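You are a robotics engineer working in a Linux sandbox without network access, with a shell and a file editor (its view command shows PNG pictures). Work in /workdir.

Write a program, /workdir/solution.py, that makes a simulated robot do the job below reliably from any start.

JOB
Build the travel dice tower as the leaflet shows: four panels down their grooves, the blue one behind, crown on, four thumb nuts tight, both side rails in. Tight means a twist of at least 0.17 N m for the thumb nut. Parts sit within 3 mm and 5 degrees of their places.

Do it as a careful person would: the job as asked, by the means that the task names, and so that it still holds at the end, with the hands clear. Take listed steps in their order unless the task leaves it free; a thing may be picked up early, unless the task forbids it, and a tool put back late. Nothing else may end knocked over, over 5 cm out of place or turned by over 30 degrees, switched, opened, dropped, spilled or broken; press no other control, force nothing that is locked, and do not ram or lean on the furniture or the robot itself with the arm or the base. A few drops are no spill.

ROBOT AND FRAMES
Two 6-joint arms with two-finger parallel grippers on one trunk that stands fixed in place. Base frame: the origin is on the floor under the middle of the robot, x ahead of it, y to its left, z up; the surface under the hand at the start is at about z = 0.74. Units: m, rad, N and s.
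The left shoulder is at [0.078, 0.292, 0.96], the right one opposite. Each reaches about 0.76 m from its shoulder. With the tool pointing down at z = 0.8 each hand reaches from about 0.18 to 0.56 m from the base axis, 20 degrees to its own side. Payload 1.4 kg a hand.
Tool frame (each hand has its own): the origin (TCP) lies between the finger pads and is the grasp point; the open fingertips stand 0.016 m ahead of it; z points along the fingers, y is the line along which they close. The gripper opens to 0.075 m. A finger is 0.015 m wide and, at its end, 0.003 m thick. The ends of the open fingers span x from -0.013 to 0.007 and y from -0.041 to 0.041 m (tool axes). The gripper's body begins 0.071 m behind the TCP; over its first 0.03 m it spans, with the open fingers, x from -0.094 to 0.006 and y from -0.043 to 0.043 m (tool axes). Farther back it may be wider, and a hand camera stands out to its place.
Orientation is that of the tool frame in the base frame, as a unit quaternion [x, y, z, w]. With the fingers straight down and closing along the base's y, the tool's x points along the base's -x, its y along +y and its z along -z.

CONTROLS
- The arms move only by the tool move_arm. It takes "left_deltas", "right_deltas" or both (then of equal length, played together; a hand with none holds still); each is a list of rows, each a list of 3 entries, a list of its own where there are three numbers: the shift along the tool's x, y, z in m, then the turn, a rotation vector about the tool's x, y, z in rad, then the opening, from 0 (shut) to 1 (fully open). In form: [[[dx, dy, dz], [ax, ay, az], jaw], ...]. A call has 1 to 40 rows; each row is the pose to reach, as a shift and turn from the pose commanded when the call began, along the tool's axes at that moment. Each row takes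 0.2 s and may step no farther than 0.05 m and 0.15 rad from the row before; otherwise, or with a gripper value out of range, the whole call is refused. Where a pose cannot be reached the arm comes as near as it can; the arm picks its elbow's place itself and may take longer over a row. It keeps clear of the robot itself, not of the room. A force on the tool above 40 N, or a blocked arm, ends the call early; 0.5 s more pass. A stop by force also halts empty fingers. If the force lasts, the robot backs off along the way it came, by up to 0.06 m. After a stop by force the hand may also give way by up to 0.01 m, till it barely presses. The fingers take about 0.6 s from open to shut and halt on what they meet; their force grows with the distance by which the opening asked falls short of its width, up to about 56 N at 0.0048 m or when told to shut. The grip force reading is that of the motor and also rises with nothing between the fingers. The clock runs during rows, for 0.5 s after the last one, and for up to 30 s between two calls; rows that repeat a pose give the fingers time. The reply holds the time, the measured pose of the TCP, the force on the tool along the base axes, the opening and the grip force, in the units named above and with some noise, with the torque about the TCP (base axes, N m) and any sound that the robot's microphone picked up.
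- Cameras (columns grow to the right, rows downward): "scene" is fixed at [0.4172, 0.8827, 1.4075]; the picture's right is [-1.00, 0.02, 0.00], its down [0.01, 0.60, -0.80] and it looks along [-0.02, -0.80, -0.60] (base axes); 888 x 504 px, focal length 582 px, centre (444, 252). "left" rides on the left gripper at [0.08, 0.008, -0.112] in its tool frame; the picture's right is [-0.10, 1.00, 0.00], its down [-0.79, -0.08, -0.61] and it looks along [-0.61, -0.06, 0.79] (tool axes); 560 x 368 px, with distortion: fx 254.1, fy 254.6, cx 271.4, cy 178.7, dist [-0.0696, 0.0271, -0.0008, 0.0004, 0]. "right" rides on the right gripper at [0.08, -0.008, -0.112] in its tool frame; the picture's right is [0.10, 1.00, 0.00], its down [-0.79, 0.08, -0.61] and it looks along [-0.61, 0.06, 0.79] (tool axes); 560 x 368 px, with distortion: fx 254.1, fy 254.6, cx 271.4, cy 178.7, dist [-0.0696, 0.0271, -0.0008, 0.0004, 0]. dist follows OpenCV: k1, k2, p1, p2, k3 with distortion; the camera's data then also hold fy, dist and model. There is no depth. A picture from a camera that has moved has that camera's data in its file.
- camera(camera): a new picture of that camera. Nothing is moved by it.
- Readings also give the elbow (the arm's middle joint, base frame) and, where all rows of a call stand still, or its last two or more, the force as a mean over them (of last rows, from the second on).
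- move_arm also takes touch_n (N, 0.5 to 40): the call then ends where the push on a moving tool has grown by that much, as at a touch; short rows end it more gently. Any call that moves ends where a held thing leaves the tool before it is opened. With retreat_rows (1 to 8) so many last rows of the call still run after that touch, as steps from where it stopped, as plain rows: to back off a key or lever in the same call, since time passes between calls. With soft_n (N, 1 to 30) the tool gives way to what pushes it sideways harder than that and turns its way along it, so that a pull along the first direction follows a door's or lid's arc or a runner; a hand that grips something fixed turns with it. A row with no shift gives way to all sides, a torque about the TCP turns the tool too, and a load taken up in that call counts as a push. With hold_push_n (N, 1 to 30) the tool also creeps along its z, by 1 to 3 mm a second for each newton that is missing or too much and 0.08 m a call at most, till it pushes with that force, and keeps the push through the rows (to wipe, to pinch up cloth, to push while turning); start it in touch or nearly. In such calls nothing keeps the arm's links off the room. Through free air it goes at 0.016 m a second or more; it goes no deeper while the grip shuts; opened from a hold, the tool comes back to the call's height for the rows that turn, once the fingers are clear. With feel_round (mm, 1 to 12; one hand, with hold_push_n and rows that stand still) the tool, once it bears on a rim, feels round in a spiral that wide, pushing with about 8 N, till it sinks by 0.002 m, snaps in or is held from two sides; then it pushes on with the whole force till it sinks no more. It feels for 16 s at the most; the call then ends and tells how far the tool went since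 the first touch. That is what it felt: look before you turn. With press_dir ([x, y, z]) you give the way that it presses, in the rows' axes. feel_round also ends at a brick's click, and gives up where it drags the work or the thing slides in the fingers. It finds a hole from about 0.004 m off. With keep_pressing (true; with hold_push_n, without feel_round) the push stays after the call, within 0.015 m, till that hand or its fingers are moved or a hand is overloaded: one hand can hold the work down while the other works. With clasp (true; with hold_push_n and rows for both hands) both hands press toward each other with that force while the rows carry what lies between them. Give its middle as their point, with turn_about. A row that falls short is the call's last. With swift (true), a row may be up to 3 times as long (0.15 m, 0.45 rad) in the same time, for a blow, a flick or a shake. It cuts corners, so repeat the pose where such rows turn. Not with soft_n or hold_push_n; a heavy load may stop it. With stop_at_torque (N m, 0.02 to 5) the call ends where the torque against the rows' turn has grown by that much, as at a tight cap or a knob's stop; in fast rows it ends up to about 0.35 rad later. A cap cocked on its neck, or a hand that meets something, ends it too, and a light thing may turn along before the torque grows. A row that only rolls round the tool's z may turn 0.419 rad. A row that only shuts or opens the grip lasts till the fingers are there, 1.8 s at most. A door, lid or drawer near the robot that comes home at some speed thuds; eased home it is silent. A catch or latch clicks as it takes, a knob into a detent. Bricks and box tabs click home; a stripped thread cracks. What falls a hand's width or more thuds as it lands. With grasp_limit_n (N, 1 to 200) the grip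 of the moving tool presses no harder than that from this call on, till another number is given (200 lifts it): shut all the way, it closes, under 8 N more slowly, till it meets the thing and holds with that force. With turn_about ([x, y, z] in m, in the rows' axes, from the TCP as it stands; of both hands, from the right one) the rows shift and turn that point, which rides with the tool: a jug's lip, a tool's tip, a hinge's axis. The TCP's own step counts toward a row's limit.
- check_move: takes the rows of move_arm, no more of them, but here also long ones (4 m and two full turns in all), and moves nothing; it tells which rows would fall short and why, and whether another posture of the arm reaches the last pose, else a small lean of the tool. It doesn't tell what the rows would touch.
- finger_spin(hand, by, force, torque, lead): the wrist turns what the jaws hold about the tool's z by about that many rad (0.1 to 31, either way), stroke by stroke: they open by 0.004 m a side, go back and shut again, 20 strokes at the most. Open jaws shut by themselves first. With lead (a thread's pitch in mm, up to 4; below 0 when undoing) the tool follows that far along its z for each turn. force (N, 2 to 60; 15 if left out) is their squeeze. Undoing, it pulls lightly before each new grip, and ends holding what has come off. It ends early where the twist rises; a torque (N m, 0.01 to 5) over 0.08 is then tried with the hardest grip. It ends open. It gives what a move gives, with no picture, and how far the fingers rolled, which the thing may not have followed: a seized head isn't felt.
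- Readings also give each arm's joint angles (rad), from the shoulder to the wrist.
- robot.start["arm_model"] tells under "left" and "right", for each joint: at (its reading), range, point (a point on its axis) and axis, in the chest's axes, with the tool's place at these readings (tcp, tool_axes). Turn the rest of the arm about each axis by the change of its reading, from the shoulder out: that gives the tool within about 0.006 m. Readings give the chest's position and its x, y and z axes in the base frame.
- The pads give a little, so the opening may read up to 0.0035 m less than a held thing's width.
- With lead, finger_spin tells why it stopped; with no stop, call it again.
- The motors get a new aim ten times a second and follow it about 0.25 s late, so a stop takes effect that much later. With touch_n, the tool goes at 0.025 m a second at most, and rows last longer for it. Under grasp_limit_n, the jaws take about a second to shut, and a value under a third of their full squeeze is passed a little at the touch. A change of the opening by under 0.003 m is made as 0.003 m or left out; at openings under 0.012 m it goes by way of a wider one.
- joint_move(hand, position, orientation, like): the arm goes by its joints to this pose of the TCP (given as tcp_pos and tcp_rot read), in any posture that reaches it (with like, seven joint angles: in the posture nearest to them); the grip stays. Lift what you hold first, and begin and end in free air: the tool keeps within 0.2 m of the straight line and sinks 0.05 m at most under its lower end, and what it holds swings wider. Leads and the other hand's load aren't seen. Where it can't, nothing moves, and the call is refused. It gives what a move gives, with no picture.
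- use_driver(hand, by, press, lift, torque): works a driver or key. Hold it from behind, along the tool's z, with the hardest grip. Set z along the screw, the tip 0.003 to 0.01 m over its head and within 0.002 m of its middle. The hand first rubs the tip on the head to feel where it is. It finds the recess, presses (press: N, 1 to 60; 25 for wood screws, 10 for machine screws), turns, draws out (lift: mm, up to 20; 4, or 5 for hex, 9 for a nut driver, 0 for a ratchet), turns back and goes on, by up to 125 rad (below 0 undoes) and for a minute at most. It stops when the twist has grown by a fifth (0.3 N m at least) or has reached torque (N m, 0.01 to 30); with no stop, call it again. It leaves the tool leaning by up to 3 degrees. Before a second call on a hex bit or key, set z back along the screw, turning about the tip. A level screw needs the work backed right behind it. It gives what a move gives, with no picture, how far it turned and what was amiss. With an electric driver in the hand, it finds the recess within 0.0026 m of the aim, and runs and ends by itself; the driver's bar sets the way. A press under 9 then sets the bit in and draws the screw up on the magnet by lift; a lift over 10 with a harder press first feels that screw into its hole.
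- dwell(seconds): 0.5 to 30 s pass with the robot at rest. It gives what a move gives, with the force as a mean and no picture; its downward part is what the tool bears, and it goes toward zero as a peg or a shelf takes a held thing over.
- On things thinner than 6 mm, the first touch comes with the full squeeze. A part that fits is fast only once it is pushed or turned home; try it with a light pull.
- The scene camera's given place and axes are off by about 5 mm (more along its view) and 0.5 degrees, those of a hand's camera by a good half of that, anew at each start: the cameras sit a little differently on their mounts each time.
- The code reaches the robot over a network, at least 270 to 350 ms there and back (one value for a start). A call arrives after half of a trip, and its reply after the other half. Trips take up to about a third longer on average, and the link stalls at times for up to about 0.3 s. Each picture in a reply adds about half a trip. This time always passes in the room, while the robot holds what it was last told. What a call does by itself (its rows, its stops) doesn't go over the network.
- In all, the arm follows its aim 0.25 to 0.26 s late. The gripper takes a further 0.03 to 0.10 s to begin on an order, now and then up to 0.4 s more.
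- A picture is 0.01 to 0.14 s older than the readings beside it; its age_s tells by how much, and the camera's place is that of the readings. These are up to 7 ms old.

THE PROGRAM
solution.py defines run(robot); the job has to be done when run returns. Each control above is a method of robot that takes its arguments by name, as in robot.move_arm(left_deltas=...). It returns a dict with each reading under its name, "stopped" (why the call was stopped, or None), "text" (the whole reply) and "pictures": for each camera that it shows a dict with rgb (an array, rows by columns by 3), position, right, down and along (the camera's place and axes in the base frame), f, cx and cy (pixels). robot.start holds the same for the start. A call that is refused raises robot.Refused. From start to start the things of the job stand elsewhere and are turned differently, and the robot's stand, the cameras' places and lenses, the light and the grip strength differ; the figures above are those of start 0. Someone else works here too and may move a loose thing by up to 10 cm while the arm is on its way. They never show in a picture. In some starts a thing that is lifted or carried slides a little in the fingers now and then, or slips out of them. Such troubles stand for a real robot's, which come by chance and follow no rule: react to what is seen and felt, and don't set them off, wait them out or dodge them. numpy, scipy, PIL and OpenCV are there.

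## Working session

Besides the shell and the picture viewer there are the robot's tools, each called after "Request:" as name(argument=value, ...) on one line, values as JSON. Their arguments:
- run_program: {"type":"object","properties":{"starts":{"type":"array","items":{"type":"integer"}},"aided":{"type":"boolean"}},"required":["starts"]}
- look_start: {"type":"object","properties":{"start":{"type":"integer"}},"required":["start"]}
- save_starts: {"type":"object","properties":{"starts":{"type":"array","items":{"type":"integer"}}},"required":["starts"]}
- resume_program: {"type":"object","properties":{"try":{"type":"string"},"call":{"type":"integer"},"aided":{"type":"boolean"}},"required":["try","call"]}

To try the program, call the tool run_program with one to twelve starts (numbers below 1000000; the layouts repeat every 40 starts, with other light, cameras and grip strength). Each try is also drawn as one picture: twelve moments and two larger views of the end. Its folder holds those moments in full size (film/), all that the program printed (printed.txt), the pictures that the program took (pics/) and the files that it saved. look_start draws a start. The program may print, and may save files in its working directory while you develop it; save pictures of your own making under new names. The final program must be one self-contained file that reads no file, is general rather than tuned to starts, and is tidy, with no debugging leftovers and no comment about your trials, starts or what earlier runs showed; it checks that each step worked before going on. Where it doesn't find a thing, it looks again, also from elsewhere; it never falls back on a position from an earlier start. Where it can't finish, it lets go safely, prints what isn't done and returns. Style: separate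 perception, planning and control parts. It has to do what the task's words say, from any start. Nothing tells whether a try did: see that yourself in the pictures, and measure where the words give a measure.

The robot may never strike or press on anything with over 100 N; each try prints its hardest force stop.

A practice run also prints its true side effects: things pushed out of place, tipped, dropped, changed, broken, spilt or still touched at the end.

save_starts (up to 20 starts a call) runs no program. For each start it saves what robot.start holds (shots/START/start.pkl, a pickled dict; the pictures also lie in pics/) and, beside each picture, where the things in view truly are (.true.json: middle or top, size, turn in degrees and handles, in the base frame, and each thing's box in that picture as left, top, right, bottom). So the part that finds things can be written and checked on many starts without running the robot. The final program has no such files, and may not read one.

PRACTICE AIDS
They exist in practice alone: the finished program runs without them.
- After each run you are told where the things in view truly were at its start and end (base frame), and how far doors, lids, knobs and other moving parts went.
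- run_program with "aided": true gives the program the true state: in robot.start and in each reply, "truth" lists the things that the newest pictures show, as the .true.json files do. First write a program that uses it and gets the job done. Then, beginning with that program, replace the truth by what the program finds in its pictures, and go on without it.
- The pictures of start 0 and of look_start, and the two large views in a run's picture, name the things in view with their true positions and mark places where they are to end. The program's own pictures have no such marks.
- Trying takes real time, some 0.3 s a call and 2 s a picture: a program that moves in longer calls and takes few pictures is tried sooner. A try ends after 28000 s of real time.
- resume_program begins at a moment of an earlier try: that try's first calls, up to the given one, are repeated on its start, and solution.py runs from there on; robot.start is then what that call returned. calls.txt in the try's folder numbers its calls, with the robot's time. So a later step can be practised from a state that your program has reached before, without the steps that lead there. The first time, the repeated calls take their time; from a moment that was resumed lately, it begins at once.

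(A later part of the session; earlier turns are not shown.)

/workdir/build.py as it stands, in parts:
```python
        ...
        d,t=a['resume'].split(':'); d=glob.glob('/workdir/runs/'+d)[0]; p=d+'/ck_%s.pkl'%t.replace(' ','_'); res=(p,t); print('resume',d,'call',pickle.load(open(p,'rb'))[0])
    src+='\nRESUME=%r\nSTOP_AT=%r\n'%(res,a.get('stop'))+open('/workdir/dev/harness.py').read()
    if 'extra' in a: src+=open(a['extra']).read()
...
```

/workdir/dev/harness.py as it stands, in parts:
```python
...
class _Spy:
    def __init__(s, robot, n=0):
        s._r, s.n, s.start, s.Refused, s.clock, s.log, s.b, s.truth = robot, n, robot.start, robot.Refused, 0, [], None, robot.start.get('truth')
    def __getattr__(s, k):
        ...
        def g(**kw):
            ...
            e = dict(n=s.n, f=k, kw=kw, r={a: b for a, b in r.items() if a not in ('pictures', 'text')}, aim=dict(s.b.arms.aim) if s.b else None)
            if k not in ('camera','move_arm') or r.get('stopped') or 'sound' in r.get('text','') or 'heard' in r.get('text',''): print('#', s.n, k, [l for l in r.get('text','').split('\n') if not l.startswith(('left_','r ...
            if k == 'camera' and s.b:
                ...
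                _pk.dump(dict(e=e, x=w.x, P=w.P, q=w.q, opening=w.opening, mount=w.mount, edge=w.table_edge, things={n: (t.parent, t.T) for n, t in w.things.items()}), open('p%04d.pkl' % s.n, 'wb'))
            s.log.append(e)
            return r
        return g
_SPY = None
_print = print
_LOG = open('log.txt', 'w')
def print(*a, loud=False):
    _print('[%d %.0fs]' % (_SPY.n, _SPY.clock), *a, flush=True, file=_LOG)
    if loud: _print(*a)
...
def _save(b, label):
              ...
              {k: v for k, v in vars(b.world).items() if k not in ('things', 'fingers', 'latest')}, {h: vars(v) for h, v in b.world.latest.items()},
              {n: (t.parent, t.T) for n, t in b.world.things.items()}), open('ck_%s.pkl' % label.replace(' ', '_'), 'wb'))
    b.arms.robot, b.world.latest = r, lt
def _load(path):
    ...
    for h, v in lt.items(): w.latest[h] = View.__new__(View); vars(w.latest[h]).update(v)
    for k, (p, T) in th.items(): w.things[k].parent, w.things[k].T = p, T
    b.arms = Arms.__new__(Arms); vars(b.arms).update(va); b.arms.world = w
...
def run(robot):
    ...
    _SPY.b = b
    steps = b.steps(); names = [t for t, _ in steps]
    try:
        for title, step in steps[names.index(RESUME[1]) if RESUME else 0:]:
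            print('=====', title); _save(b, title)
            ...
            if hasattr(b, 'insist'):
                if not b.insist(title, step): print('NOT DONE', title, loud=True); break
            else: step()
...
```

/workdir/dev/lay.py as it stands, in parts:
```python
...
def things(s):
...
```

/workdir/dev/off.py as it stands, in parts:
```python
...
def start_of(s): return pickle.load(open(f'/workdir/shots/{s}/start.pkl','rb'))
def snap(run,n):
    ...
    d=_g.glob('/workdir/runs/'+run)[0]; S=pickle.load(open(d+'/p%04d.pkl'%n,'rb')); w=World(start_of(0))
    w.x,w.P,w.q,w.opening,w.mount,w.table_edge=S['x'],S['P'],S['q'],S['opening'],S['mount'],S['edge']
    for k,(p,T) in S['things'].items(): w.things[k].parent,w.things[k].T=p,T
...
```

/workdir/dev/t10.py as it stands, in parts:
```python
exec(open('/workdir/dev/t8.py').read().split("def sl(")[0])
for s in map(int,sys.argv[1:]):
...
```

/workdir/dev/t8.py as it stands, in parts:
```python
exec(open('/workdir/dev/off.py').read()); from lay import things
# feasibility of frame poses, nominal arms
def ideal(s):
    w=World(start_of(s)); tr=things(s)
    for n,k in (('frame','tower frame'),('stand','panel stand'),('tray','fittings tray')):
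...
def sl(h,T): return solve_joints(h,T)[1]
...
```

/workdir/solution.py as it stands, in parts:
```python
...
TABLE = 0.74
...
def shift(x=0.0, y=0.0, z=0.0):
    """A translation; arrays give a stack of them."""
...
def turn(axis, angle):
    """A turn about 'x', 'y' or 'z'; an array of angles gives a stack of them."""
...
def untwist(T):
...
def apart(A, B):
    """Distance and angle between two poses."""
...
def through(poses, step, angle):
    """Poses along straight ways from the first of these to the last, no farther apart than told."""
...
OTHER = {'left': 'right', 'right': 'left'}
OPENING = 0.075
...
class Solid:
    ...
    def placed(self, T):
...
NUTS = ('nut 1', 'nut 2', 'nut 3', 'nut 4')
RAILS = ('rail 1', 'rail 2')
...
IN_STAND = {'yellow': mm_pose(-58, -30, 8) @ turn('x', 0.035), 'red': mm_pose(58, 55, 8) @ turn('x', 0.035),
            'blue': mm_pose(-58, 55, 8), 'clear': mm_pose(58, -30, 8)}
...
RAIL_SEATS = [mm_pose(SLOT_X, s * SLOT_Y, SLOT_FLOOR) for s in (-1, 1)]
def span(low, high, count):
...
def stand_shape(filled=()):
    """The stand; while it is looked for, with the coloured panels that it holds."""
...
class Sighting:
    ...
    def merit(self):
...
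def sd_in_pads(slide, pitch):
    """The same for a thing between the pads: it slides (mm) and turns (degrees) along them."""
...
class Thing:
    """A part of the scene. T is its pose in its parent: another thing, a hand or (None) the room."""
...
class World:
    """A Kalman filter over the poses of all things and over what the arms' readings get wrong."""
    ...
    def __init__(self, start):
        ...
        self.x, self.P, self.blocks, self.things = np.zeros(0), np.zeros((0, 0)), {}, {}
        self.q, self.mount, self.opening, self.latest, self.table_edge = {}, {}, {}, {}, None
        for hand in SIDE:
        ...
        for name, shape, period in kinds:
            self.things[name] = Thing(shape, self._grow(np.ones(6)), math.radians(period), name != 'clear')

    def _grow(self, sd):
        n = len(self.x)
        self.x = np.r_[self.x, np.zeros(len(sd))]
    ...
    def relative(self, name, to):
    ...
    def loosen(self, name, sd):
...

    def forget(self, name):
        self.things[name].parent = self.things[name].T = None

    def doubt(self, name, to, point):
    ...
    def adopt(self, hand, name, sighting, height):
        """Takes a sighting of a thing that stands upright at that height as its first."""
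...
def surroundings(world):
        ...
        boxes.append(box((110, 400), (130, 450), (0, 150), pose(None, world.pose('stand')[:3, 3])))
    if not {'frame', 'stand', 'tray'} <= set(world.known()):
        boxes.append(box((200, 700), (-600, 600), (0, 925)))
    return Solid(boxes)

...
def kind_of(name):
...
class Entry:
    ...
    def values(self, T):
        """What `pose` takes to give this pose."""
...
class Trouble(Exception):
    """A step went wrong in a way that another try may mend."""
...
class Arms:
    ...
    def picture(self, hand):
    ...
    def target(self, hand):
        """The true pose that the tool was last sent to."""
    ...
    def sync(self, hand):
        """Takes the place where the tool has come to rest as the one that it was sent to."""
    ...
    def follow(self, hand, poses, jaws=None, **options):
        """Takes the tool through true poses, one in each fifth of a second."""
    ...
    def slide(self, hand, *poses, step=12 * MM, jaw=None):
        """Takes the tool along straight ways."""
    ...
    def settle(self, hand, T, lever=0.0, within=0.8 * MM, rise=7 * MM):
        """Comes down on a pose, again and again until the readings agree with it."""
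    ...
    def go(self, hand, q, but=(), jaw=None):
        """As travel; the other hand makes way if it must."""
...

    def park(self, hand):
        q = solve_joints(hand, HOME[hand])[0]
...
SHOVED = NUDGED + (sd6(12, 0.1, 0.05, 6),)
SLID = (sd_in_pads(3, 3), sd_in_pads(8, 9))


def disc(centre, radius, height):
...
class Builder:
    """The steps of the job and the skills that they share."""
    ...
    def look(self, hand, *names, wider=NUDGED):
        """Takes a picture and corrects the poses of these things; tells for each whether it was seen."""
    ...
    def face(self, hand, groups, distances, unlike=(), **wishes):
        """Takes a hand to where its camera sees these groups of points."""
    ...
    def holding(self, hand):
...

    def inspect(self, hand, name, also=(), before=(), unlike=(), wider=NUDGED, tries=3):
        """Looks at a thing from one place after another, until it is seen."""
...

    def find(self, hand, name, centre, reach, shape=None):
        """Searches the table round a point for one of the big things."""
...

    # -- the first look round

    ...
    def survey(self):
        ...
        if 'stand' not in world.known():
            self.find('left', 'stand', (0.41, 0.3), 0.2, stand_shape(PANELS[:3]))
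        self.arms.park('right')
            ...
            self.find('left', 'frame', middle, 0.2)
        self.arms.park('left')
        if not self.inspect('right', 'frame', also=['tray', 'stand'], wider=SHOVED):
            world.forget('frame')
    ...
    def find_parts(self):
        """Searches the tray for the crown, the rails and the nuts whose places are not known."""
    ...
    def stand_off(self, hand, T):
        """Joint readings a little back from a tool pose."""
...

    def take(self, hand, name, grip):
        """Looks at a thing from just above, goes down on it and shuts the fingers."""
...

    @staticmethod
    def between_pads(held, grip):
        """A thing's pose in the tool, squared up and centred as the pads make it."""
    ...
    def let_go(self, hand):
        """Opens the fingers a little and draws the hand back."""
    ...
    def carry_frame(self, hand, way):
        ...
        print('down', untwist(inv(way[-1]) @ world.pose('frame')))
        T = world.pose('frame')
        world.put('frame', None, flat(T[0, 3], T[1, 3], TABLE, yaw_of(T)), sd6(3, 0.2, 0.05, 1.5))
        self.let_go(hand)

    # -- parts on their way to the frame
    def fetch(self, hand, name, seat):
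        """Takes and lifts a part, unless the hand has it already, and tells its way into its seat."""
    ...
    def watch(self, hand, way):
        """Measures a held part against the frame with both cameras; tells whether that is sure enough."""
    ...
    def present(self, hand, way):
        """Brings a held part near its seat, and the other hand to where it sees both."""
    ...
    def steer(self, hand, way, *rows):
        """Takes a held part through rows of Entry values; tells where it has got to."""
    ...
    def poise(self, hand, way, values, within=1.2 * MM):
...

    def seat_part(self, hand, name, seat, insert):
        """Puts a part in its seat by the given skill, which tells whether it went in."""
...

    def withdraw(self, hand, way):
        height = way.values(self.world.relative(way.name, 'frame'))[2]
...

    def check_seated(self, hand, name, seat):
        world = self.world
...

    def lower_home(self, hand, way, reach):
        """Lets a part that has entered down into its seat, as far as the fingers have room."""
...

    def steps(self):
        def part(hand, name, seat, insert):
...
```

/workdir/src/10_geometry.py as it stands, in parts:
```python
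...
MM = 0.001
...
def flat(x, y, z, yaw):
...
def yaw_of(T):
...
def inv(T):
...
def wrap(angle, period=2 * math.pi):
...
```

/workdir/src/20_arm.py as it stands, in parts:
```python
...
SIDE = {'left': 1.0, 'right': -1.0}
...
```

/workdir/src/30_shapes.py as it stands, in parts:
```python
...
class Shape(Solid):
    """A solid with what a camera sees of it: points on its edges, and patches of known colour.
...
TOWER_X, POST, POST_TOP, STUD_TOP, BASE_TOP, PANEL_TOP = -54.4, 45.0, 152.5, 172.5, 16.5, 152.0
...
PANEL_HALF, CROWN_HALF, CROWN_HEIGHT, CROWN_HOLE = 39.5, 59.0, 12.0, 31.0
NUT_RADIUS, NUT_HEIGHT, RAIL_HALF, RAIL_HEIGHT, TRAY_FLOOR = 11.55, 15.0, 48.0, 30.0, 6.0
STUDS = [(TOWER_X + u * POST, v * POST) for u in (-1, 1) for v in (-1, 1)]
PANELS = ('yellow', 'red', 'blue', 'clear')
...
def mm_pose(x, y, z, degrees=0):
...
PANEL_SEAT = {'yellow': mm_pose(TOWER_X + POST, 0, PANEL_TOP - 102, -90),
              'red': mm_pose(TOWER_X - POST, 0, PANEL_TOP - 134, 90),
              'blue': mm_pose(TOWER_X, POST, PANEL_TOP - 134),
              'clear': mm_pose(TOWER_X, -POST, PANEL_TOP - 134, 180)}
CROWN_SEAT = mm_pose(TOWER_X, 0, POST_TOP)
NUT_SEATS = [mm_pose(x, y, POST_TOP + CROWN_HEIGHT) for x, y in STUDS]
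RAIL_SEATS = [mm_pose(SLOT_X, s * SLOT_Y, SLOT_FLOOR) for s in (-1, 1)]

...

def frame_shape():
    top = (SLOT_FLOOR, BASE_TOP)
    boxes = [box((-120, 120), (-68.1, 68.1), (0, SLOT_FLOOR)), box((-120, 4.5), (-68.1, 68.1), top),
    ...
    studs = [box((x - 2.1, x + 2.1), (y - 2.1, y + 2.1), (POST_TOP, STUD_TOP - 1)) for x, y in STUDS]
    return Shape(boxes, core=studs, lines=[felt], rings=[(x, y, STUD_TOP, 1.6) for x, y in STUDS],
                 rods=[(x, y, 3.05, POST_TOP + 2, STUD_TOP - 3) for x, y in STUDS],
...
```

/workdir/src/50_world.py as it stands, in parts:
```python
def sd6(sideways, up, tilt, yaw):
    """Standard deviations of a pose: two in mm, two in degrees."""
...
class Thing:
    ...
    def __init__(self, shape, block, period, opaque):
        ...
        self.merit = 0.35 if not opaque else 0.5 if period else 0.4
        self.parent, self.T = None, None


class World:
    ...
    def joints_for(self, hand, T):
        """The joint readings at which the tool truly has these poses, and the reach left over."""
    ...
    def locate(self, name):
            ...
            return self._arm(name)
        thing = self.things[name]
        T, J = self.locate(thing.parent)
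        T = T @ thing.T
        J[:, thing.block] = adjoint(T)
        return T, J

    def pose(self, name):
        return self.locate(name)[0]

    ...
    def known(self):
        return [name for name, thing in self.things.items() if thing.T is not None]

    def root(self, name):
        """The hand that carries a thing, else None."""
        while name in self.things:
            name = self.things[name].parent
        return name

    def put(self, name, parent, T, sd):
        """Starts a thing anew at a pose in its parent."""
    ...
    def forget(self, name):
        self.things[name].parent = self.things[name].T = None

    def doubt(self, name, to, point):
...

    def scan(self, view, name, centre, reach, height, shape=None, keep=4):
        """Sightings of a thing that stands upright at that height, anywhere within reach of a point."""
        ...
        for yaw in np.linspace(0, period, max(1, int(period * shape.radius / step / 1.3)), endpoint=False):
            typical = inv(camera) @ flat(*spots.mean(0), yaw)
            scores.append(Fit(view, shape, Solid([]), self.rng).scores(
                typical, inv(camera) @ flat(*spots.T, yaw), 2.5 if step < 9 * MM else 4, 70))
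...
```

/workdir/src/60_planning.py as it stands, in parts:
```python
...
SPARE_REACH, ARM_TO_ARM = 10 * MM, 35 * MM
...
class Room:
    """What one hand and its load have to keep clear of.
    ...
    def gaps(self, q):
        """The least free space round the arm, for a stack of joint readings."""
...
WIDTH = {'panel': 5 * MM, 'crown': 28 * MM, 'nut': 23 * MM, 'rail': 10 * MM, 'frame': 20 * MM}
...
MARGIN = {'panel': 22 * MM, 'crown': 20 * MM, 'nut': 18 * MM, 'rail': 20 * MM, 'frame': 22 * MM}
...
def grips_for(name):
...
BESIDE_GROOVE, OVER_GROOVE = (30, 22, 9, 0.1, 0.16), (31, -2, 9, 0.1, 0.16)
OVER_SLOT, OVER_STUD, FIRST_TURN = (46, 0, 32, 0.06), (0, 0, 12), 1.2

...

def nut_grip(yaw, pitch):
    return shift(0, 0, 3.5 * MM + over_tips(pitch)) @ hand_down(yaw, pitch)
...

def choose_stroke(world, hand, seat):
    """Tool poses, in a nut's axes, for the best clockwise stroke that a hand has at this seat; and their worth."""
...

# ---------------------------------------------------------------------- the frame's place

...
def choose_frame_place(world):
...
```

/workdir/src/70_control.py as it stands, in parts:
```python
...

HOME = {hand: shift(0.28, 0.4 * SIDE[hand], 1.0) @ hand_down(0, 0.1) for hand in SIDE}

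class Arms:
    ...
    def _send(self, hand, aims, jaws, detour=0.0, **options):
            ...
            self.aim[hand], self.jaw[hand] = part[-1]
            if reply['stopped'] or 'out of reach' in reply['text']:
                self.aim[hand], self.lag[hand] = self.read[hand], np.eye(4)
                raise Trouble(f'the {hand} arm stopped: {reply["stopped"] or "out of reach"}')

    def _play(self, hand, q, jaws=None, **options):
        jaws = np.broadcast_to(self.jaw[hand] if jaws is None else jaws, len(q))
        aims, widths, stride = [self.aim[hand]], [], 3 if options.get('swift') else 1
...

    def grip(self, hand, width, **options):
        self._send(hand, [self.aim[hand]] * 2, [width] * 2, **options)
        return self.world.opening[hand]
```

```bash
cd /workdir && cat > dev/t11.py <<'E'
exec(open('/workdir/dev/t8.py').read().split("def sl(")[0])
for s in map(int,sys.argv[1:]):
    w=ideal(s); w.table_edge=w.pose('tray')[0,3]-.205; t0=time.time()
    F=choose_frame_place(w); w.things['frame'].T=F
    for p in PANELS: w.put(p,'frame',PANEL_SEAT[p],sd6(1,1,1,1))
    w.put('crown','frame',CROWN_SEAT,sd6(1,1,1,1))
    txt='%2d F %.3f %.3f %4d |'%(s,F[0,3],F[1,3],np.degrees(yaw_of(F)))
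    txt+=' R '+' '.join('%3d'%max(-99,1000*rate_plans(w,'right','nut 1',S,F[None])[0][0]) for S in NUT_SEATS)
    txt+=' strokeR '+' '.join('%.1f'%choose_stroke(w,'right',S)[0] for S in NUT_SEATS)+' L '+' '.join('%.1f'%choose_stroke(w,'left',S)[0] for S in NUT_SEATS)
    G,cost=grips_for('nut 1')
    for lab,p in [('felt',(55,0,18.5)),('felt2',(85,0,18.5)),('bar+x',(TOWER_X+45,0,164.5)),('bar-y',(TOWER_X,-45,164.5)),('bar+y',(TOWER_X,45,164.5))]:
        w.put('nut 1','frame',mm_pose(*p),sd6(1,1,1,1))
        txt+=' %s '%lab+'/'.join('%d'%max(-99,1000*(np.minimum(rate_pickups(w,h,'nut 1',G),.04)-.5*cost).max()) for h in ('right','left'))
    txt+=' Lput %d'%(1000*rate_plans(w,'left','nut 1',NUT_SEATS[1],F[None])[0][0])
    print(txt,flush=True)
E
(python dev/t11.py 0 3 9 13 17 32 33 34 10 39 > /tmp/a.txt &  python dev/t11.py 1 2 5 12 20 25 28 35 7 15 > /tmp/b.txt; wait); cat /tmp/a.txt /tmp/b.txt
```

```text
 0 F 0.367 0.124  -70 | R  32 -30  35  31 strokeR 0.4 0.0 1.6 0.7 L 3.9 3.8 3.8 3.9 felt 33/4 felt2 36/2 bar+x 34/39 bar-y 34/39 bar+y 28/39 Lput 38
 3 F 0.372 0.099  -90 | R  32  -6  35  32 strokeR 0.7 0.0 1.6 1.0 L 3.8 3.8 3.9 3.8 felt 33/8 felt2 36/16 bar+x 34/39 bar-y 34/39 bar+y 32/39 Lput 38
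 9 F 0.382 0.108  -80 | R  32 -28  35  23 strokeR 0.7 0.0 1.5 0.7 L 3.8 3.8 3.8 3.9 felt 32/8 felt2 36/7 bar+x 34/39 bar-y 34/39 bar+y 28/39 Lput 38
13 F 0.397 0.079  -90 | R  32 -11  35  32 strokeR 0.7 0.0 1.7 0.9 L 3.8 3.8 3.8 3.6 felt 33/8 felt2 36/18 bar+x 34/39 bar-y 34/39 bar+y 32/39 Lput 38
17 F 0.402 0.104  -80 | R  27 -39  34  17 strokeR 0.7 0.0 1.4 0.6 L 3.8 3.8 3.9 3.9 felt 32/8 felt2 36/10 bar+x 33/39 bar-y 33/39 bar+y 20/39 Lput 38
32 F 0.397 0.042  -80 | R  34   4  38  34 strokeR 1.2 0.5 3.2 1.1 L 3.8 3.8 3.9 3.1 felt 32/5 felt2 36/2 bar+x 35/39 bar-y 35/39 bar+y 33/38 Lput 38
33 F 0.411 0.075  -90 | R  32 -18  35  30 strokeR 0.7 0.0 1.6 0.8 L 3.8 3.8 3.9 3.1 felt 33/8 felt2 36/20 bar+x 34/39 bar-y 34/39 bar+y 32/38 Lput 38
34 F 0.397 0.069  -90 | R  33  -4  36  32 strokeR 0.8 0.0 1.9 1.0 L 3.8 3.9 3.8 3.5 felt 32/8 felt2 36/15 bar+x 34/39 bar-y 34/39 bar+y 32/38 Lput 38
10 F 0.313 0.109  -80 | R  33  13  38  33 strokeR 0.3 0.3 2.8 1.2 L 2.0 3.9 3.8 3.8 felt 32/5 felt2 36/2 bar+x 35/39 bar-y 33/39 bar+y 33/39 Lput 38
39 F 0.315 0.105  -80 | R  33  14  38  33 strokeR 0.4 0.4 2.8 1.2 L 3.8 3.9 3.8 3.8 felt 32/5 felt2 36/2 bar+x 35/39 bar-y 34/39 bar+y 33/39 Lput 38
 1 F 0.293 -0.006  -90 | R  38  36  38  38 strokeR 3.8 1.9 3.8 3.8 L 3.8 3.8 3.8 3.8 felt 29/4 felt2 36/-2 bar+x 39/39 bar-y 39/39 bar+y 38/39 Lput 38
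 2 F 0.397 -0.053 -100 | R  36  33  36  36 strokeR 2.4 1.1 3.9 2.9 L 3.8 1.9 3.2 1.1 felt 33/4 felt2 36/-3 bar+x 38/35 bar-y 38/39 bar+y 35/35 Lput 35
 5 F 0.386 -0.015 -100 | R  35  33  36  36 strokeR 1.6 1.0 3.8 2.4 L 3.8 3.2 3.8 1.7 felt 33/8 felt2 36/2 bar+x 38/38 bar-y 37/39 bar+y 35/36 Lput 36
12 F 0.299 -0.024  -90 | R  38  36  38  38 strokeR 3.8 2.2 3.8 3.9 L 3.8 3.8 3.9 3.8 felt 33/4 felt2 36/-3 bar+x 39/39 bar-y 39/39 bar+y 38/39 Lput 38
20 F 0.293 0.001  -90 | R  38  35  38  38 strokeR 3.5 1.7 3.8 3.8 L 3.8 3.9 3.8 3.8 felt 33/4 felt2 36/-1 bar+x 39/39 bar-y 39/39 bar+y 38/39 Lput 38
25 F 0.293 0.028  -90 | R  36  34  38  38 strokeR 1.4 1.3 3.9 3.6 L 3.9 3.8 3.8 3.9 felt 32/4 felt2 36/-3 bar+x 39/39 bar-y 36/39 bar+y 36/39 Lput 38
28 F 0.293 -0.020  -90 | R  38  36  38  38 strokeR 3.8 2.2 3.8 3.9 L 3.9 3.8 3.9 3.8 felt 32/4 felt2 36/-4 bar+x 39/39 bar-y 39/39 bar+y 38/39 Lput 38
35 F 0.387 -0.077 -100 | R  36  34  36  36 strokeR 3.4 1.4 3.8 3.8 L 3.8 1.9 2.8 1.0 felt 33/3 felt2 36/-5 bar+x 39/35 bar-y 39/38 bar+y 36/35 Lput 35
 7 F 0.293 0.058  -90 | R  35  33  38  37 strokeR 0.7 1.0 3.8 2.8 L 3.8 3.9 3.9 3.8 felt 32/4 felt2 36/2 bar+x 38/39 bar-y 35/39 bar+y 35/39 Lput 38
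15 F 0.358 -0.048  -90 | R  38  35  38  38 strokeR 3.8 1.6 3.9 3.9 L 3.8 3.8 3.8 1.8 felt 33/4 felt2 36/-1 bar+x 39/37 bar-y 39/39 bar+y 36/37 Lput 37
```

```bash
cd /workdir && grep -h 'gripped' runs/013_*/log.txt | cut -c1-60 | awk '{print $4,$5,$6}' | sort | head -40; grep -h '#' runs/01[0-6]_*/log.txt | cut -c1-220 | head
```

```text
blue 0.004 [
blue 0.004 [
blue 0.0041 [
blue 0.0041 [
clear 0.0041 [
clear 0.0041 [-0.
clear 0.0042 [
crown 0.0272 [
crown 0.0272 [0.0003
frame 0.0199 [
frame 0.02 [
frame 0.02 [
frame 0.02 [
rail 1 0.009
red 0.004 [
red 0.0041 [
red 0.0041 [-0.0001
red 0.0041 [-0.0008
yellow 0.0041 [
yellow 0.0041 [
yellow 0.0041 [
yellow 0.0041 [
[208 533s] # 208 finger_spin ['fingers rolled: 0.0', 'strokes: 0', 'stopped: the grip shut on nothing']
[211 603s] # 211 finger_spin ['fingers rolled: 0.035', 'strokes: 2']
[214 636s] # 214 finger_spin ['fingers rolled: 0.017', 'strokes: 1', 'stopped: the grip shut on nothing']
[217 713s] # 217 finger_spin ['fingers rolled: 0.052', 'strokes: 3']
[220 793s] # 220 finger_spin ['fingers rolled: 0.052', 'strokes: 3']
[223 863s] # 223 finger_spin ['fingers rolled: 0.017', 'strokes: 1', 'stopped: the grip shut on nothing']
[276 680s] # 276 move_arm ["right joints allow a turn about the tool's z of: [3.491, -0.698]", 'stopped in row 6 (right hand): the torque grew by the amount asked; the commanded pose is now the measured one']
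```

```bash
cd /workdir && python - <<'E'
from dev.ed import *
# ---- control
sub(70,"""            if reply['stopped'] or 'out of reach' in reply['text']:
                self.aim[hand], self.lag[hand] = self.read[hand], np.eye(4)
                raise Trouble""","""            if reply['stopped'] or 'out of reach' in reply['text']:
                self.aim[hand], self.lag[hand] = self.read[hand], np.eye(4)
                if 'torque' in (reply['stopped'] or '') and 'stop_at_torque' in options:
                    self.jaw[hand] = part[0][1]
                    return
                raise Trouble""")
sub(70,"""    def grip(self, hand, width, **options):
        self._send(hand, [self.aim[hand]] * 2, [width] * 2, **options)
        return self.world.opening[hand]""","""    def grip(self, hand, width):
        self._send(hand, [self.aim[hand]] * 2, [width] * 2, grasp_limit_n=HARDEST_GRIP)
        return self.world.opening[hand]""")
sub(70,"""HOME = {hand""","""HARDEST_GRIP = 200
HOME = {hand""")
# ---- world
sub(50,"""        return [name for name, thing in self.things.items() if thing.T is not None]
""","""        return [name for name in self.things if self.root(name) not in self.things]
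""")
sub(50,'''        """The hand that carries a thing, else None."""
        while name in self.things:
            name = self.things[name].parent
''','''        """What a thing's pose hangs on: a hand, None (the room), or a thing whose place is not known."""
        while name in self.things and self.things[name].T is not None:
            name = self.things[name].parent
''')
sub(50,"""        self.things[name].parent = self.things[name].T = None
""","""        thing = self.things[name]
        if name in self.known():
            thing.last_seen = self.pose(name)
        thing.parent = thing.T = None

    def on(self, holder):
        return [name for name, thing in self.things.items() if thing.parent == holder]
""")
sub(50,"""        self.parent, self.T = None, None
""","""        self.parent, self.T, self.last_seen = None, None, None
""")
sub(50,"def scan(self, view, name, centre, reach, height, shape=None, keep=4):","def scan(self, view, name, centre, reach, height, shape=None, keep=4, near_yaw=None):")
sub(50,"""            typical = inv(camera) @ flat(*spots.mean(0), yaw)
""","""            if near_yaw is not None and abs(wrap(yaw - near_yaw, period)) > 1.2:
                continue
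            typical = inv(camera) @ flat(*spots.mean(0), yaw)
""")
# ---- shapes
sub(30,"RAIL_SEATS = [","NUT_REST = mm_pose(TOWER_X + POST, 0, POST_TOP + CROWN_HEIGHT)\nRAIL_SEATS = [")
sub(30,"NUT_RADIUS, NUT_HEIGHT, RAIL_HALF, RAIL_HEIGHT, TRAY_FLOOR = 11.55, 15.0, 48.0, 30.0, 6.0","NUT_RADIUS, NUT_HEIGHT, NUT_TRAVEL, RAIL_HALF, RAIL_HEIGHT, TRAY_FLOOR = 11.55, 15.0, 6.0, 48.0, 30.0, 6.0")
sub(30,"def frame_shape():\n","def frame_shape(fitted=()):\n    \"\"\"The frame; `fitted` holds boxes of parts that hide some of it.\"\"\"\n")
sub(30,"return Shape(boxes, core=studs, lines","return Shape(boxes, core=studs + list(fitted), lines")
# ---- planning
cut(60,"def choose_stroke(world","# ---------------------------------------------------------------------- the frame's place",'''def choose_stroke(world, name):
    """The hand, and its tool poses in a nut's axes, for the longest and most upright clockwise stroke."""
    options = []
    for hand, pitch in itertools.product(SIDE, (0.2, 0.35, 0.5, 0.65)):
        room = Room(world, hand, [name], WIDTH['nut'] + MARGIN['nut'], partner=False)
        G = nut_grip(-np.arange(0, 4 * math.pi, STROKE_STEP), pitch)
        q, slack = world.joints_for(hand, world.pose(name) @ G)
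        fine = slack > 1.5 * SPARE_REACH
        fine[fine] = room.gaps(q[fine]) > 5 * MM if fine.any() else False
        for first, last in np.flatnonzero(np.diff(np.r_[0, fine, 0])).reshape(-1, 2):
            worth = (last - first - 7) / (0.2 + 2 * pitch) * (1 + 0.08 * SIDE[hand])
            options += [(worth, hand, G[first:last])] * (worth > 0)
    return max(options, key=lambda option: option[0], default=(0, None, None))[1:]


''')
sub(60,"OVER_SLOT, OVER_STUD, FIRST_TURN = (46, 0, 32, 0.06), (0, 0, 12), 1.2","OVER_SLOT, OVER_STUD, FIRST_TURN, STROKE_STEP = (46, 0, 32, 0.06), (0, 0, 12), 1.2, 0.14")
sub(60,"def nut_grip(yaw, pitch):",'''def choose_hand(world, name, seat):
    """The hand that best takes a part to its seat, and its rating."""
    ratings = {hand: rate_plans(world, hand, name, seat, world.pose('frame')[None])[0][0] for hand in SIDE}
    return max(ratings.items(), key=lambda entry: entry[1])


def nut_grip(yaw, pitch):''')
E
grep -n "root(" src/*.py
```

```text
src/50_world.py:124:        return [name for name in self.things if self.root(name) not in self.things]
src/50_world.py:126:    def root(self, name):
src/60_planning.py:43:                       if world.root(name) != hand and name not in but]
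src/60_planning.py:46:            if world.root(name) == hand and name not in but:
```

```bash
cd /workdir && python - <<'E'
from dev.ed import *
sub(50,"""            self.things[name] = Thing(shape, self._grow(np.ones(6)), math.radians(period), name != 'clear')
""","""            self.things[name] = Thing(shape, self._grow(np.ones(6)), math.radians(period), name != 'clear')
        for name in PANELS:
            self.put(name, 'stand', IN_STAND[name], sd6(0.5, 0.2, 0.5, 0.3))
""")
sub(50,"self.q, self.mount, self.opening, self.latest, self.table_edge = {}, {}, {}, {}, None","self.q, self.mount, self.opening, self.latest = {}, {}, {}, {}\n        self.table_edge, self.charted = None, False")
sub(60,"    if not {'frame', 'stand', 'tray'} <= set(world.known()):\n","    if not world.charted:\n")
sub(70,"    def park(self, hand):",'''    def rise(self, hand):
        """Lifts a hand straight up toward the height of the kit's top, as far as it has reach and room."""
        T = self.target(hand)
        poses = shift(0, 0, np.arange(0, max(0.97 - T[2, 3], 0.005), 0.012)) @ T
        q, slack = self.world.joints_for(hand, poses)
        gaps = Room(self.world, hand).gaps(q)
        count = np.argmin(np.r_[(slack > 0) & (gaps > min(gaps[0], 8 * MM) - 2 * MM), False])
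        if count > 1:
            self.follow(hand, poses[1:count])

    def park(self, hand):''')
cut(80,"    def find(self, hand","    # -- the first look round",'''    def find(self, hand, name, centre, reach):
        """Searches the table round a point for the frame, the stand or the tray."""
        world, eyes, thing = self.world, [], self.world.things[name]
        near_yaw, shape = None if thing.last_seen is None else yaw_of(thing.last_seen), None
        if name == 'stand':
            shape = stand_shape([panel for panel in world.on('stand') if panel != 'clear'])
        elif name == 'frame':
            shape = frame_shape(b for part in world.on('frame') if part != 'clear'
                                for b in world.things[part].shape.placed(world.things[part].T))
        for attempt in range(7):
            spot = np.array(centre) + world.rng.uniform(-0.08, 0.08, 2) * (attempt > 0)
            eyes.append(self.face(hand, [disc(spot, 0.15, TABLE + 0.03)], (0.33, 0.45), eyes[-2:]))
            view = world.view(hand, self.arms.picture(hand))
            for seen in world.scan(view, name, centre, reach, TABLE, shape, near_yaw=near_yaw if attempt < 4 else None)[:1]:
                if seen.merit() > 0.52:
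                    world.adopt(hand, name, seen, TABLE)
                    if self.inspect(hand, name, unlike=eyes[-1:], wider=SHOVED, tries=2):
                        return
                    world.forget(name, remember=False)
        raise Trouble(f'the {name} was not found')

''')
sub(50,"""    def forget(self, name):
        thing = self.things[name]
        if name in self.known():""","""    def forget(self, name, remember=True):
        thing = self.things[name]
        if remember and name in self.known():""")
sub(80,"self.find('left', 'stand', (0.41, 0.3), 0.2, stand_shape(PANELS[:3]))","self.find('left', 'stand', (0.41, 0.3), 0.2)")
sub(80,"""        self.arms.park('left')
        if not self.inspect('right', 'frame'""","""        world.charted = True
        self.arms.park('left')
        if not self.inspect('right', 'frame'""")
cut(80,"    def take(self, hand","    @staticmethod",'''    def reach_for(self, hand, name, grip):
        """Looks at a thing from just above and goes down round it with open fingers."""
        world, arms, kind = self.world, self.arms, kind_of(name)
        planned, holder = world.pose(name), world.things[name].parent
        arms.go(hand, self.stand_off(hand, planned @ grip), jaw=OPENING)
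        seen = self.look(hand, *[holder] * bool(holder), name)
        if not any(seen) or apart(planned, world.pose(name))[0] > 0.012:
            raise Trouble(f'the {name} is not where it was')
        T = world.pose(name) @ grip
        arms.slide(hand, T @ shift(0, 0, -0.03), jaw=WIDTH[kind] + MARGIN[kind])
        arms.sync(hand)
        arms.slide(hand, T @ shift(0, 0, -0.01), step=7 * MM)
        arms.settle(hand, T, within=1.2 * MM)

    def feels(self, hand, name):
        """Whether the fingers stand as far apart as this thing is wide."""
        return -3.5 * MM < self.world.opening[hand] - WIDTH[kind_of(name)] < 2.5 * MM

    def take(self, hand, name, grip):
        world = self.world
        self.reach_for(hand, name, grip)
        self.arms.grip(hand, 0)
        print('gripped', name, world.opening[hand], untwist(inv(grip) @ world.relative(hand, name)))
        if not self.feels(hand, name):
            self.let_go(hand)
            raise Trouble(f'the fingers missed the {name}')
        world.things[name].taken_from = world.things[name].parent, world.things[name].T
        world.put(name, hand, self.between_pads(world.relative(name, hand), grip), sd_in_pads(1.5, 1.2))

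''')
sub(50,"self.parent, self.T, self.last_seen = None, None, None","self.parent = self.T = self.last_seen = self.taken_from = None")
cut(80,"    def seat_part(self","    def withdraw(",'''    def deliver(self, hand, name, seat, insert, holder='frame'):
        """Puts a part in a seat by the given skill, which tells whether it went in."""
        world, way, done = self.world, self.fetch(hand, name, seat), False
        self.present(hand, way)
        try:
            done = insert(hand, way)
        finally:
            if not done and self.feels(hand, name):
                self.withdraw(hand, way)
        if not done:
            raise Trouble(f'the {name} did not go in')
        T = way.seat @ shift(0, 0, NUT_TRAVEL * MM * (insert == self.insert_nut))
        world.put(name, holder, world.relative('frame', holder) @ T, sd6(0.5, 0.6, 0.3, 0.3))
        self.let_go(hand)

    def fit_part(self, name, seat, insert):
        """Takes a part to its seat with the hand that reaches best; a nut may change hands on the crown."""
        world = self.world
        if world.things[name].parent != 'frame':
            hand = world.root(name)
            if not hand:
                hand, rating = choose_hand(world, name, seat)
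                if name in NUTS and rating < 0.02 and world.things[name].parent != 'crown':
                    self.deliver(choose_hand(world, name, NUT_REST)[0], name, NUT_REST, self.set_down, 'crown')
                    hand = choose_hand(world, name, seat)[0]
            self.deliver(hand, name, seat, insert)
        self.check_seated(name, seat)

''')
cut(80,"    def check_seated(","    def lower_home(",'''    def check_seated(self, name, seat):
        world = self.world
        seen = [self.look(eye, 'frame', name, wider=())[1] for eye in SIDE]
        if not any(seen) and not self.inspect(self.eye_for(name), name, before=['frame'], wider=()):
            raise Trouble(f'the {name} is not seen in its place')
        T = world.relative(name, 'frame')
        print('seated', untwist(inv(seat) @ T))

''')
sub(80,"    def inspect(self, hand",'''    def eye_for(self, name):
        """The free hand that is nearer to where a thing is, or was last."""
        world = self.world
        T = world.pose(name) if name in world.known() else world.things[name].last_seen
        return max(SIDE, key=lambda hand: (not self.holding(hand), SIDE[hand] * T[1, 3]))

    def inspect(self, hand''')
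cut(80,"    def steps(self):",None,'''    def set_down(self, hand, way):
        self.poise(hand, way, (0, 0, 3 - way.depth))
        return self.steer(hand, way, *[(0, 0, h - way.depth) for h in (1, -1, -3, -3)])[2] < 2 - way.depth

    def insert_nut(self, hand, way):
        """The nut circles on the stud's point till it drops on; it gets a first turn and is tried with a light pull."""
        self.poise(hand, way, (0, 0, 5))
        self.watch(hand, way)
        for radius in (2.5, 4.5, 6):
            self.poise(hand, way, (0, 0, 3.5), 0.8 * MM)
            t = np.arange(1, int(6 * radius))
            wide = radius * np.minimum(t / (len(t) - 3), (len(t) - t) / 3)
            self.steer(hand, way, *np.column_stack([wide * np.cos(0.9 * t), wide * np.sin(0.9 * t), np.maximum(3 - 1.5 * t, -5)]))
            self.watch(hand, way)
            if way.values(self.world.relative(way.name, 'frame'))[2] < 0.3:
                pressed = self.steer(hand, way, *[(0, 0, -5, 0, yaw) for yaw in span(0, FIRST_TURN, 10)])[2]
                if self.steer(hand, way, *[(0, 0, height, 0, FIRST_TURN) for height in (0, 6, 6)])[2] < pressed + 2.5:
                    self.steer(hand, way, *[(0, 0, -3, 0, FIRST_TURN)] * 2)
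                    return True
        return False

    def screw_down(self, name, seat):
        """Turns a nut down its thread, stroke by stroke with a light grip, and then tight."""
        world, arms = self.world, self.arms
        hand, G = choose_stroke(world, name)
        if hand is None:
            raise Trouble(f'the {name} is out of reach')
        arms.park(OTHER[hand])
        self.reach_for(hand, name, G[0])
        arms.lag[hand], wide, low = np.eye(4), WIDTH['nut'] + MARGIN['nut'], 0
        for _ in range(int(10 + 10 * NUT_TRAVEL / (STROKE_STEP * len(G)))):
            nut = world.pose(name)
            here = np.argmin([apart(world.pose(hand), T)[1] for T in nut @ G])
            back = nut @ G[np.r_[here:0:-3, 0, 0, 0]]
            arms.follow(hand, back, [wide] * (len(back) - 1) + [0], swift=True, grasp_limit_n=HARDEST_GRIP if low > 1 else LIGHT_GRIP)
            if not self.feels(hand, name):
                raise Trouble(f'the fingers missed the {name}')
            tight, stalled = low > 1 and self.tighten(hand, nut, G[0]), False
            if low <= 1:
                arms.follow(hand, nut @ G[np.r_[2:len(G):2, -1]], swift=True, stop_at_torque=0.1)
                stalled = bool(arms.reply['stopped'])
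            arms.grip(hand, wide)
            world.loosen(name, sd6(0, 0.6, 0, 0))
            if not any(self.look(hand, 'frame', name)):
                raise Trouble('the frame is not where it was')
            height = (world.relative(name, 'frame')[2, 3] - seat[2, 3]) / MM
            print('stroke', height, stalled, tight, arms.reply[hand + '_ft_torque'])
            if tight and height < 1.5:
                return self.let_go(hand)
            low = low % 2 + (2 * stalled if height < 1.5 else 0) + (height < 0.2) if low < 2 else 1
        raise Trouble(f'the {name} does not get tight')

    def tighten(self, hand, nut, grip):
        """Turns by small steps till the twist is there, and presses the tower down so that it doesn't turn along."""
        arms, pressed, twists = self.arms, shift(0, 0, -12 * MM) @ nut, [0.0]
        arms.follow(hand, through([nut @ grip, pressed @ grip], 4 * MM, 1))
        for angle in np.arange(0.05, 0.85, 0.05):
            arms.follow(hand, [pressed @ turn('z', -angle) @ grip] * 2)
            twists.append(arms.reply[hand + '_ft_torque'][2])
            if np.mean(twists[-2:]) > TIGHT_TWIST:
                break
        arms.follow(hand, through([pressed @ turn('z', -angle) @ grip, nut @ turn('z', 0.05 - angle) @ grip], 4 * MM, 1))
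        print('twists', twists)
        return np.mean(twists[-2:]) > TIGHT_TWIST

    # -- when something has gone wrong

    def free_hand(self, hand):
        """Notes a part that has left the fingers; lets go of what isn't carried, and lifts the hand."""
        world, name = self.world, self.holding(hand)
        if name == 'frame':
            self.leave_frame(hand)
        elif name and self.feels(hand, name):
            return
        elif name:
            world.forget(name)
        if world.opening[hand] < OPENING - 5 * MM:
            self.let_go(hand)
        self.arms.rise(hand)

    def relocate(self, name):
        """Looks at the frame, the stand or the tray, and searches for it if it has gone; tells how far it moved."""
        world, hand = self.world, self.eye_for(name)
        if name in world.known():
            before = world.pose(name)
            if self.inspect(hand, name, wider=SHOVED, tries=2):
                return apart(before, world.pose(name))[0]
            world.forget(name)
        self.find(hand, name, world.things[name].last_seen[:2, 3], 0.14)
        return apart(world.things[name].last_seen, world.pose(name))[0]

    def recover(self, subject):
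        """Frees the hands and finds again what a step needs."""
        world = self.world
        for hand in SIDE:
            self.free_hand(hand)
        if world.table_edge is None:
            return
        world.charted = False
        self.relocate('frame')
        carrying = any(self.holding(hand) for hand in SIDE)
        if not carrying and world.on('stand'):
            self.relocate('stand')
        loose = [name for name in ('crown',) + NUTS + RAILS if world.things[name].parent is None]
        if not carrying and subject not in PANELS and loose and self.relocate('tray') > 5 * MM:
            for name in loose:
                world.forget(name)
        world.charted = True
        if subject in loose and subject in world.known() and not self.inspect(self.eye_for(subject), subject, tries=2):
            world.forget(subject)
        if subject in loose:
            self.find_parts()

    # -- the leaflet

    def steps(self):
        """Each step's title, the thing that it handles, and its action."""
        def fit(name, seat, insert):
            return f'fit the {name}', name, lambda: self.fit_part(name, seat, insert)

        def screw(name, seat):
            return f'tighten the {name}', name, lambda: self.screw_down(name, seat)
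        return [('learn the cameras', None, self.learn_cameras), ('find the kit', None, self.survey),
                ('set the frame', 'frame', self.place_frame),
                *[fit(name, PANEL_SEAT[name], self.insert_panel) for name in PANELS],
                fit('crown', CROWN_SEAT, self.insert_crown),
                *[fit(name, seat, self.insert_nut) for name, seat in zip(NUTS, NUT_SEATS)],
                *[screw(name, seat) for name, seat in zip(NUTS, NUT_SEATS)],
                *[fit(name, seat, self.insert_rail) for name, seat in zip(RAILS, RAIL_SEATS)],
                ('clear the hands', None, self.clear_hands)]

    def clear_hands(self):
        for hand in SIDE:
            self.free_hand(hand)
            self.arms.park(hand)

    def insist(self, title, subject, action):
        for attempt in range(5):
            try:
                if attempt:
                    self.recover(subject)
                action()
                return True
            except Trouble as trouble:
                print(f'{title}: {trouble}', loud=True)
        return False


def run(robot):
    builder = Builder(robot)
    for step in builder.steps():
        builder.insist(*step)
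''')
sub(80,"""        T = world.pose('frame')
        world.put('frame', None, flat(T[0, 3], T[1, 3], TABLE, yaw_of(T)), sd6(3, 0.2, 0.05, 1.5))
        self.let_go(hand)
""","""        self.leave_frame(hand)
        self.let_go(hand)

    def leave_frame(self, hand):
        \"\"\"Lowers the frame onto the table, unless it stands there already.\"\"\"
        world, T = self.world, self.world.pose('frame')
        standing = flat(T[0, 3], T[1, 3], TABLE, yaw_of(T))
        if T[2, 3] > TABLE + 3 * MM and self.feels(hand, 'frame'):
            self.arms.slide(hand, standing @ inv(world.things['frame'].T), step=3 * MM)
        world.put('frame', None, standing, sd6(3, 0.2, 0.05, 1.5))
""")
sub(80,"SLID = (sd_in_pads(3, 3), sd_in_pads(8, 9))\n","SLID = (sd_in_pads(3, 3), sd_in_pads(8, 9))\nLIGHT_GRIP, TIGHT_TWIST = 18, 0.34\n")
s=open('dev/harness.py').read()
s=s.replace("names = [t for t, _ in steps]","names = [t[0] for t in steps]").replace("for title, step in steps[","for title, subject, step in steps[").replace("b.insist(title, step)","b.insist(title, subject, step)")
s=s.replace("{n: (t.parent, t.T) for n, t in b.world.things.items()}), open('ck","{n: (t.parent, t.T, t.last_seen, t.taken_from) for n, t in b.world.things.items()}), open('ck")
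s=s.replace("for k, (p, T) in th.items(): w.things[k].parent, w.things[k].T = p, T","for k, v in th.items(): t = w.things[k]; t.parent, t.T, t.last_seen, t.taken_from = (v + (None, None))[:4]\n    w.charted = vw.get('charted', True)")
s=s.replace("or 'sound' in r.get('text','') or 'heard' in r.get('text','')","or set(r) - _KEYS").replace("'chest','head','clock'))]","'chest','head','clock','left joints','right joints'))]")
s=s.replace("_SPY = None\n","_SPY = None\n_KEYS = {'stopped', 'clock', 'text', 'pictures', 'truth', 'taken', 'head pan, tilt', 'chest position', 'chest axes'} | {h + k for h in SIDE for k in ('_tcp_pos', '_tcp_rot', '_force', '_mean force', '_ft_torque', '_grip_width', '_grip_force', '_joint angles', '_elbow', \" joints allow a turn about the tool's z of\")}\n")
open('dev/harness.py','w').write(s)
s=open('dev/off.py').read().replace("w.x,w.P,w.q,w.opening,w.mount,w.table_edge=","w.charted=True; w.x,w.P,w.q,w.opening,w.mount,w.table_edge=");open('dev/off.py','w').write(s)
s=open('dev/t8.py').read().replace("w=World(start_of(s)); tr","w=World(start_of(s)); w.charted=True; tr");open('dev/t8.py','w').write(s)
E
cat > dev/x_after_crown.py <<'E'
_steps = Builder.steps
Builder.steps = lambda self: [(('fit the rail 1' if t == 'fit the nut 1' else 'fit the rail 1b' if t == 'fit the rail 1' else t), n, s) for t, n, s in _steps(self)]
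E
python build.py "resume=013_start12:fit the rail 1" extra=dev/x_after_crown.py; python -m pyflakes solution.py 2>/dev/null | head
```

```text
resume /workdir/runs/013_start12 call 184
```

```bash
cd /workdir && python - <<'E'
from dev.ed import *
cut(80,"        arms.lag[hand], wide, low =","    def tighten(",'''        arms.lag[hand], wide, height, down = np.eye(4), WIDTH['nut'] + MARGIN['nut'], NUT_TRAVEL, False
        for _ in range(int(12 + 10 * NUT_TRAVEL / (STROKE_STEP * len(G)))):
            nut = world.pose(name)
            here = np.argmin([apart(world.pose(hand), T)[1] for T in nut @ G])
            back = nut @ G[np.r_[here:0:-3, 0, 0, 0]]
            arms.follow(hand, back, [wide] * (len(back) - 1) + [0], swift=True, grasp_limit_n=HARDEST_GRIP if down else LIGHT_GRIP)
            if not self.feels(hand, name):
                raise Trouble(f'the fingers missed the {name}')
            if down:
                resists = self.tighten(hand, nut, G[0])
            else:
                arms.follow(hand, nut @ G[np.r_[2:len(G):2, -1]], swift=True, stop_at_torque=0.1)
                resists = bool(arms.reply['stopped'])
            arms.grip(hand, wide)
            world.loosen(name, sd6(0, 0.6, 0, 0))
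            if not any(self.look(hand, 'frame', name)):
                raise Trouble('the frame is not where it was')
            before, height = height, (world.relative(name, 'frame')[2, 3] - seat[2, 3]) / MM
            print('stroke', height, down, resists)
            if down and resists and height < 1.5:
                return self.let_go(hand)
            down = not down and (resists and height < 1.5 or max(before, height) < 0.2)
        raise Trouble(f'the {name} does not get tight')

''')
s=open('dev/harness.py').read()
s=s.replace("            s.log.append(e)\n","""            s.log.append(e)
            if r.get('truth'):
                for x in r['truth']:
                    if x['name'] in ('tower frame', 'panel stand', 'fittings tray', 'square crown') or x['name'].endswith('panel'):
                        o = s.seen.get(x['name']); c = np.r_[x['centre'], x['yaw'] / 1000, x['tilt'] / 1000]
                        if o is not None and abs(c - o).max() > 0.0025 and (x['name'] in ('tower frame', 'panel stand', 'fittings tray')): print('  TRUE MOVE', x['name'], o, '->', c)
                        if o is None or abs(c - o).max() > 0.0025: s.seen[x['name']] = c
""").replace("        s._r, s.n,","        s.seen = {}\n        s._r, s.n,")
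open('dev/harness.py','w').write(s)
E
python build.py "resume=013_start12:fit the rail 1" extra=dev/x_after_crown.py
```

```text
resume /workdir/runs/013_start12 call 184
```

Request:
resume_program(try="013_start12", call=184, aided=true)

```text
start 12: the program ran to its end; ended at 642 s after 71 calls; force stops 0; side effects: none; picture: runs/020_start12/film.png
truly, at the start (base frame, m): tower frame middle [0.452, -0.024, 0.827], turned -89.0 degrees; short yellow panel middle [0.358, 0.329, 0.798], turned -101.0 degrees; clear panel middle [0.36, 0.21, 0.815], turned -101.0 degrees; blue panel middle [0.466, 0.308, 0.815], turned -101.0 degrees; tall red panel middle [0.419, 0.199, 0.814], turned -101.0 degrees; square crown middle [0.453, -0.272, 0.752], turned -88.0 degrees; side rail middle [0.365, -0.39, 0.761], turned -88.0 degrees; side rail middle [0.36, -0.265, 0.761], turned -88.0 degrees; thumb nut middle [0.495, -0.37, 0.753], turned -88.0 degrees; thumb nut middle [0.497, -0.426, 0.753], turned -88.0 degrees; thumb nut middle [0.437, -0.372, 0.753], turned -88.0 degrees; thumb nut middle [0.439, -0.428, 0.753], turned -88.0 degrees; fittings tray middle [0.432, -0.325, 0.746], turned -88.0 degrees; panel stand middle [0.401, 0.261, 0.753], turned -101.0 degrees; travel tower leaflet middle [0.708, -0.25, 0.873], turned -86.0 degrees
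truly, at the end (base frame, m): tower frame middle [0.306, -0.039, 0.827], turned -89.0 degrees; short yellow panel middle [0.305, -0.005, 0.841], turned -179.0 degrees; clear panel middle [0.26, 0.015, 0.825], turned -89.0 degrees; blue panel middle [0.35, 0.017, 0.825], turned 91.0 degrees; tall red panel middle [0.305, 0.037, 0.825], turned 1.0 degrees; square crown middle [0.305, 0.017, 0.899], turned -179.0 degrees; side rail middle [0.364, -0.391, 0.761], turned -88.0 degrees; side rail middle [0.36, -0.265, 0.761], turned -88.0 degrees; thumb nut middle [0.495, -0.37, 0.753], turned -88.0 degrees; thumb nut middle [0.497, -0.426, 0.753], turned -88.0 degrees; thumb nut middle [0.259, 0.061, 0.918], turned -166.0 degrees; thumb nut middle [0.439, -0.428, 0.753], turned -88.0 degrees; fittings tray middle [0.432, -0.325, 0.746], turned -88.0 degrees; travel tower leaflet middle [0.708, -0.25, 0.873], turned -86.0 degrees; panel stand middle [0.401, 0.261, 0.753], turned -101.0 degrees
fit the nut 2: the nut 2 is not where it was
fit the nut 2: the nut 2 is not where it was
fit the nut 2: the nut 2 is not where it was
fit the nut 2: the nut 2 is not where it was
fit the nut 2: the nut 2 is not where it was
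NOT DONE fit the nut 2
```

```bash
cd /workdir; grep -v '  see' runs/020_start12/log.txt | cut -c1-150 | head -150
```

```text
[184 0s] ===== fit the rail 1
[190 459s] gripped nut 1 0.0223 [ 0.0006  0.0002  0.0011 -0.0011  0.0001  0.0042]
[196 471s] watch [ 1.0022 -0.4181 12.542  -0.0067 -0.0011 -0.0043] doubt 0.95
[199 478s] watch [ 0.6402 -0.9203 13.4031 -0.006  -0.001  -0.0027] doubt 0.64
[201 478s] watch [ 0.4762 -1.1312 13.6422 -0.0054 -0.0015 -0.0026] doubt 0.51
[204 484s] watch [ 0.9628  0.7493  4.7424 -0.0034 -0.0001 -0.0004] doubt 0.49
[207 494s] steer [ 0.  0. -5.] -> [-0.3464  0.9662 -2.0192 -0.0086  0.0007 -0.0107] [-0.2, -2.0, -1.1]
[209 494s] watch [ 0.1133  0.6103 -1.5009 -0.0079 -0.0004 -0.0104] doubt 0.49
[210 499s] steer [ 0.   0.  -5.   0.   1.2] -> [ 1.3175 -0.6053 -2.0612 -0.0006  1.1959 -0.0116] [1.4, 2.0, 2.9]
[211 501s] steer [0.  0.  6.  0.  1.2] -> [ 0.0354 -1.7405 -0.9087 -0.0064  1.1994 -0.0018] [-1.3, -3.7, -5.9]
[212 502s] steer [ 0.   0.  -3.   0.   1.2] -> [-1.2231 -1.5349 -1.9997 -0.0049  1.1976  0.0019] [-0.6, 0.3, 1.3]
[216 506s] seated [ 0.0003 -0.0006  0.0059  0.0002 -0.0006  1.5708]
[216 506s] ===== fit the nut 2
[218 517s] fit the nut 2: the nut 2 is not where it was
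[228 547s] fit the nut 2: the nut 2 is not where it was
[237 576s] fit the nut 2: the nut 2 is not where it was
[246 608s] fit the nut 2: the nut 2 is not where it was
[255 641s] fit the nut 2: the nut 2 is not where it was
[255 641s] NOT DONE fit the nut 2
```

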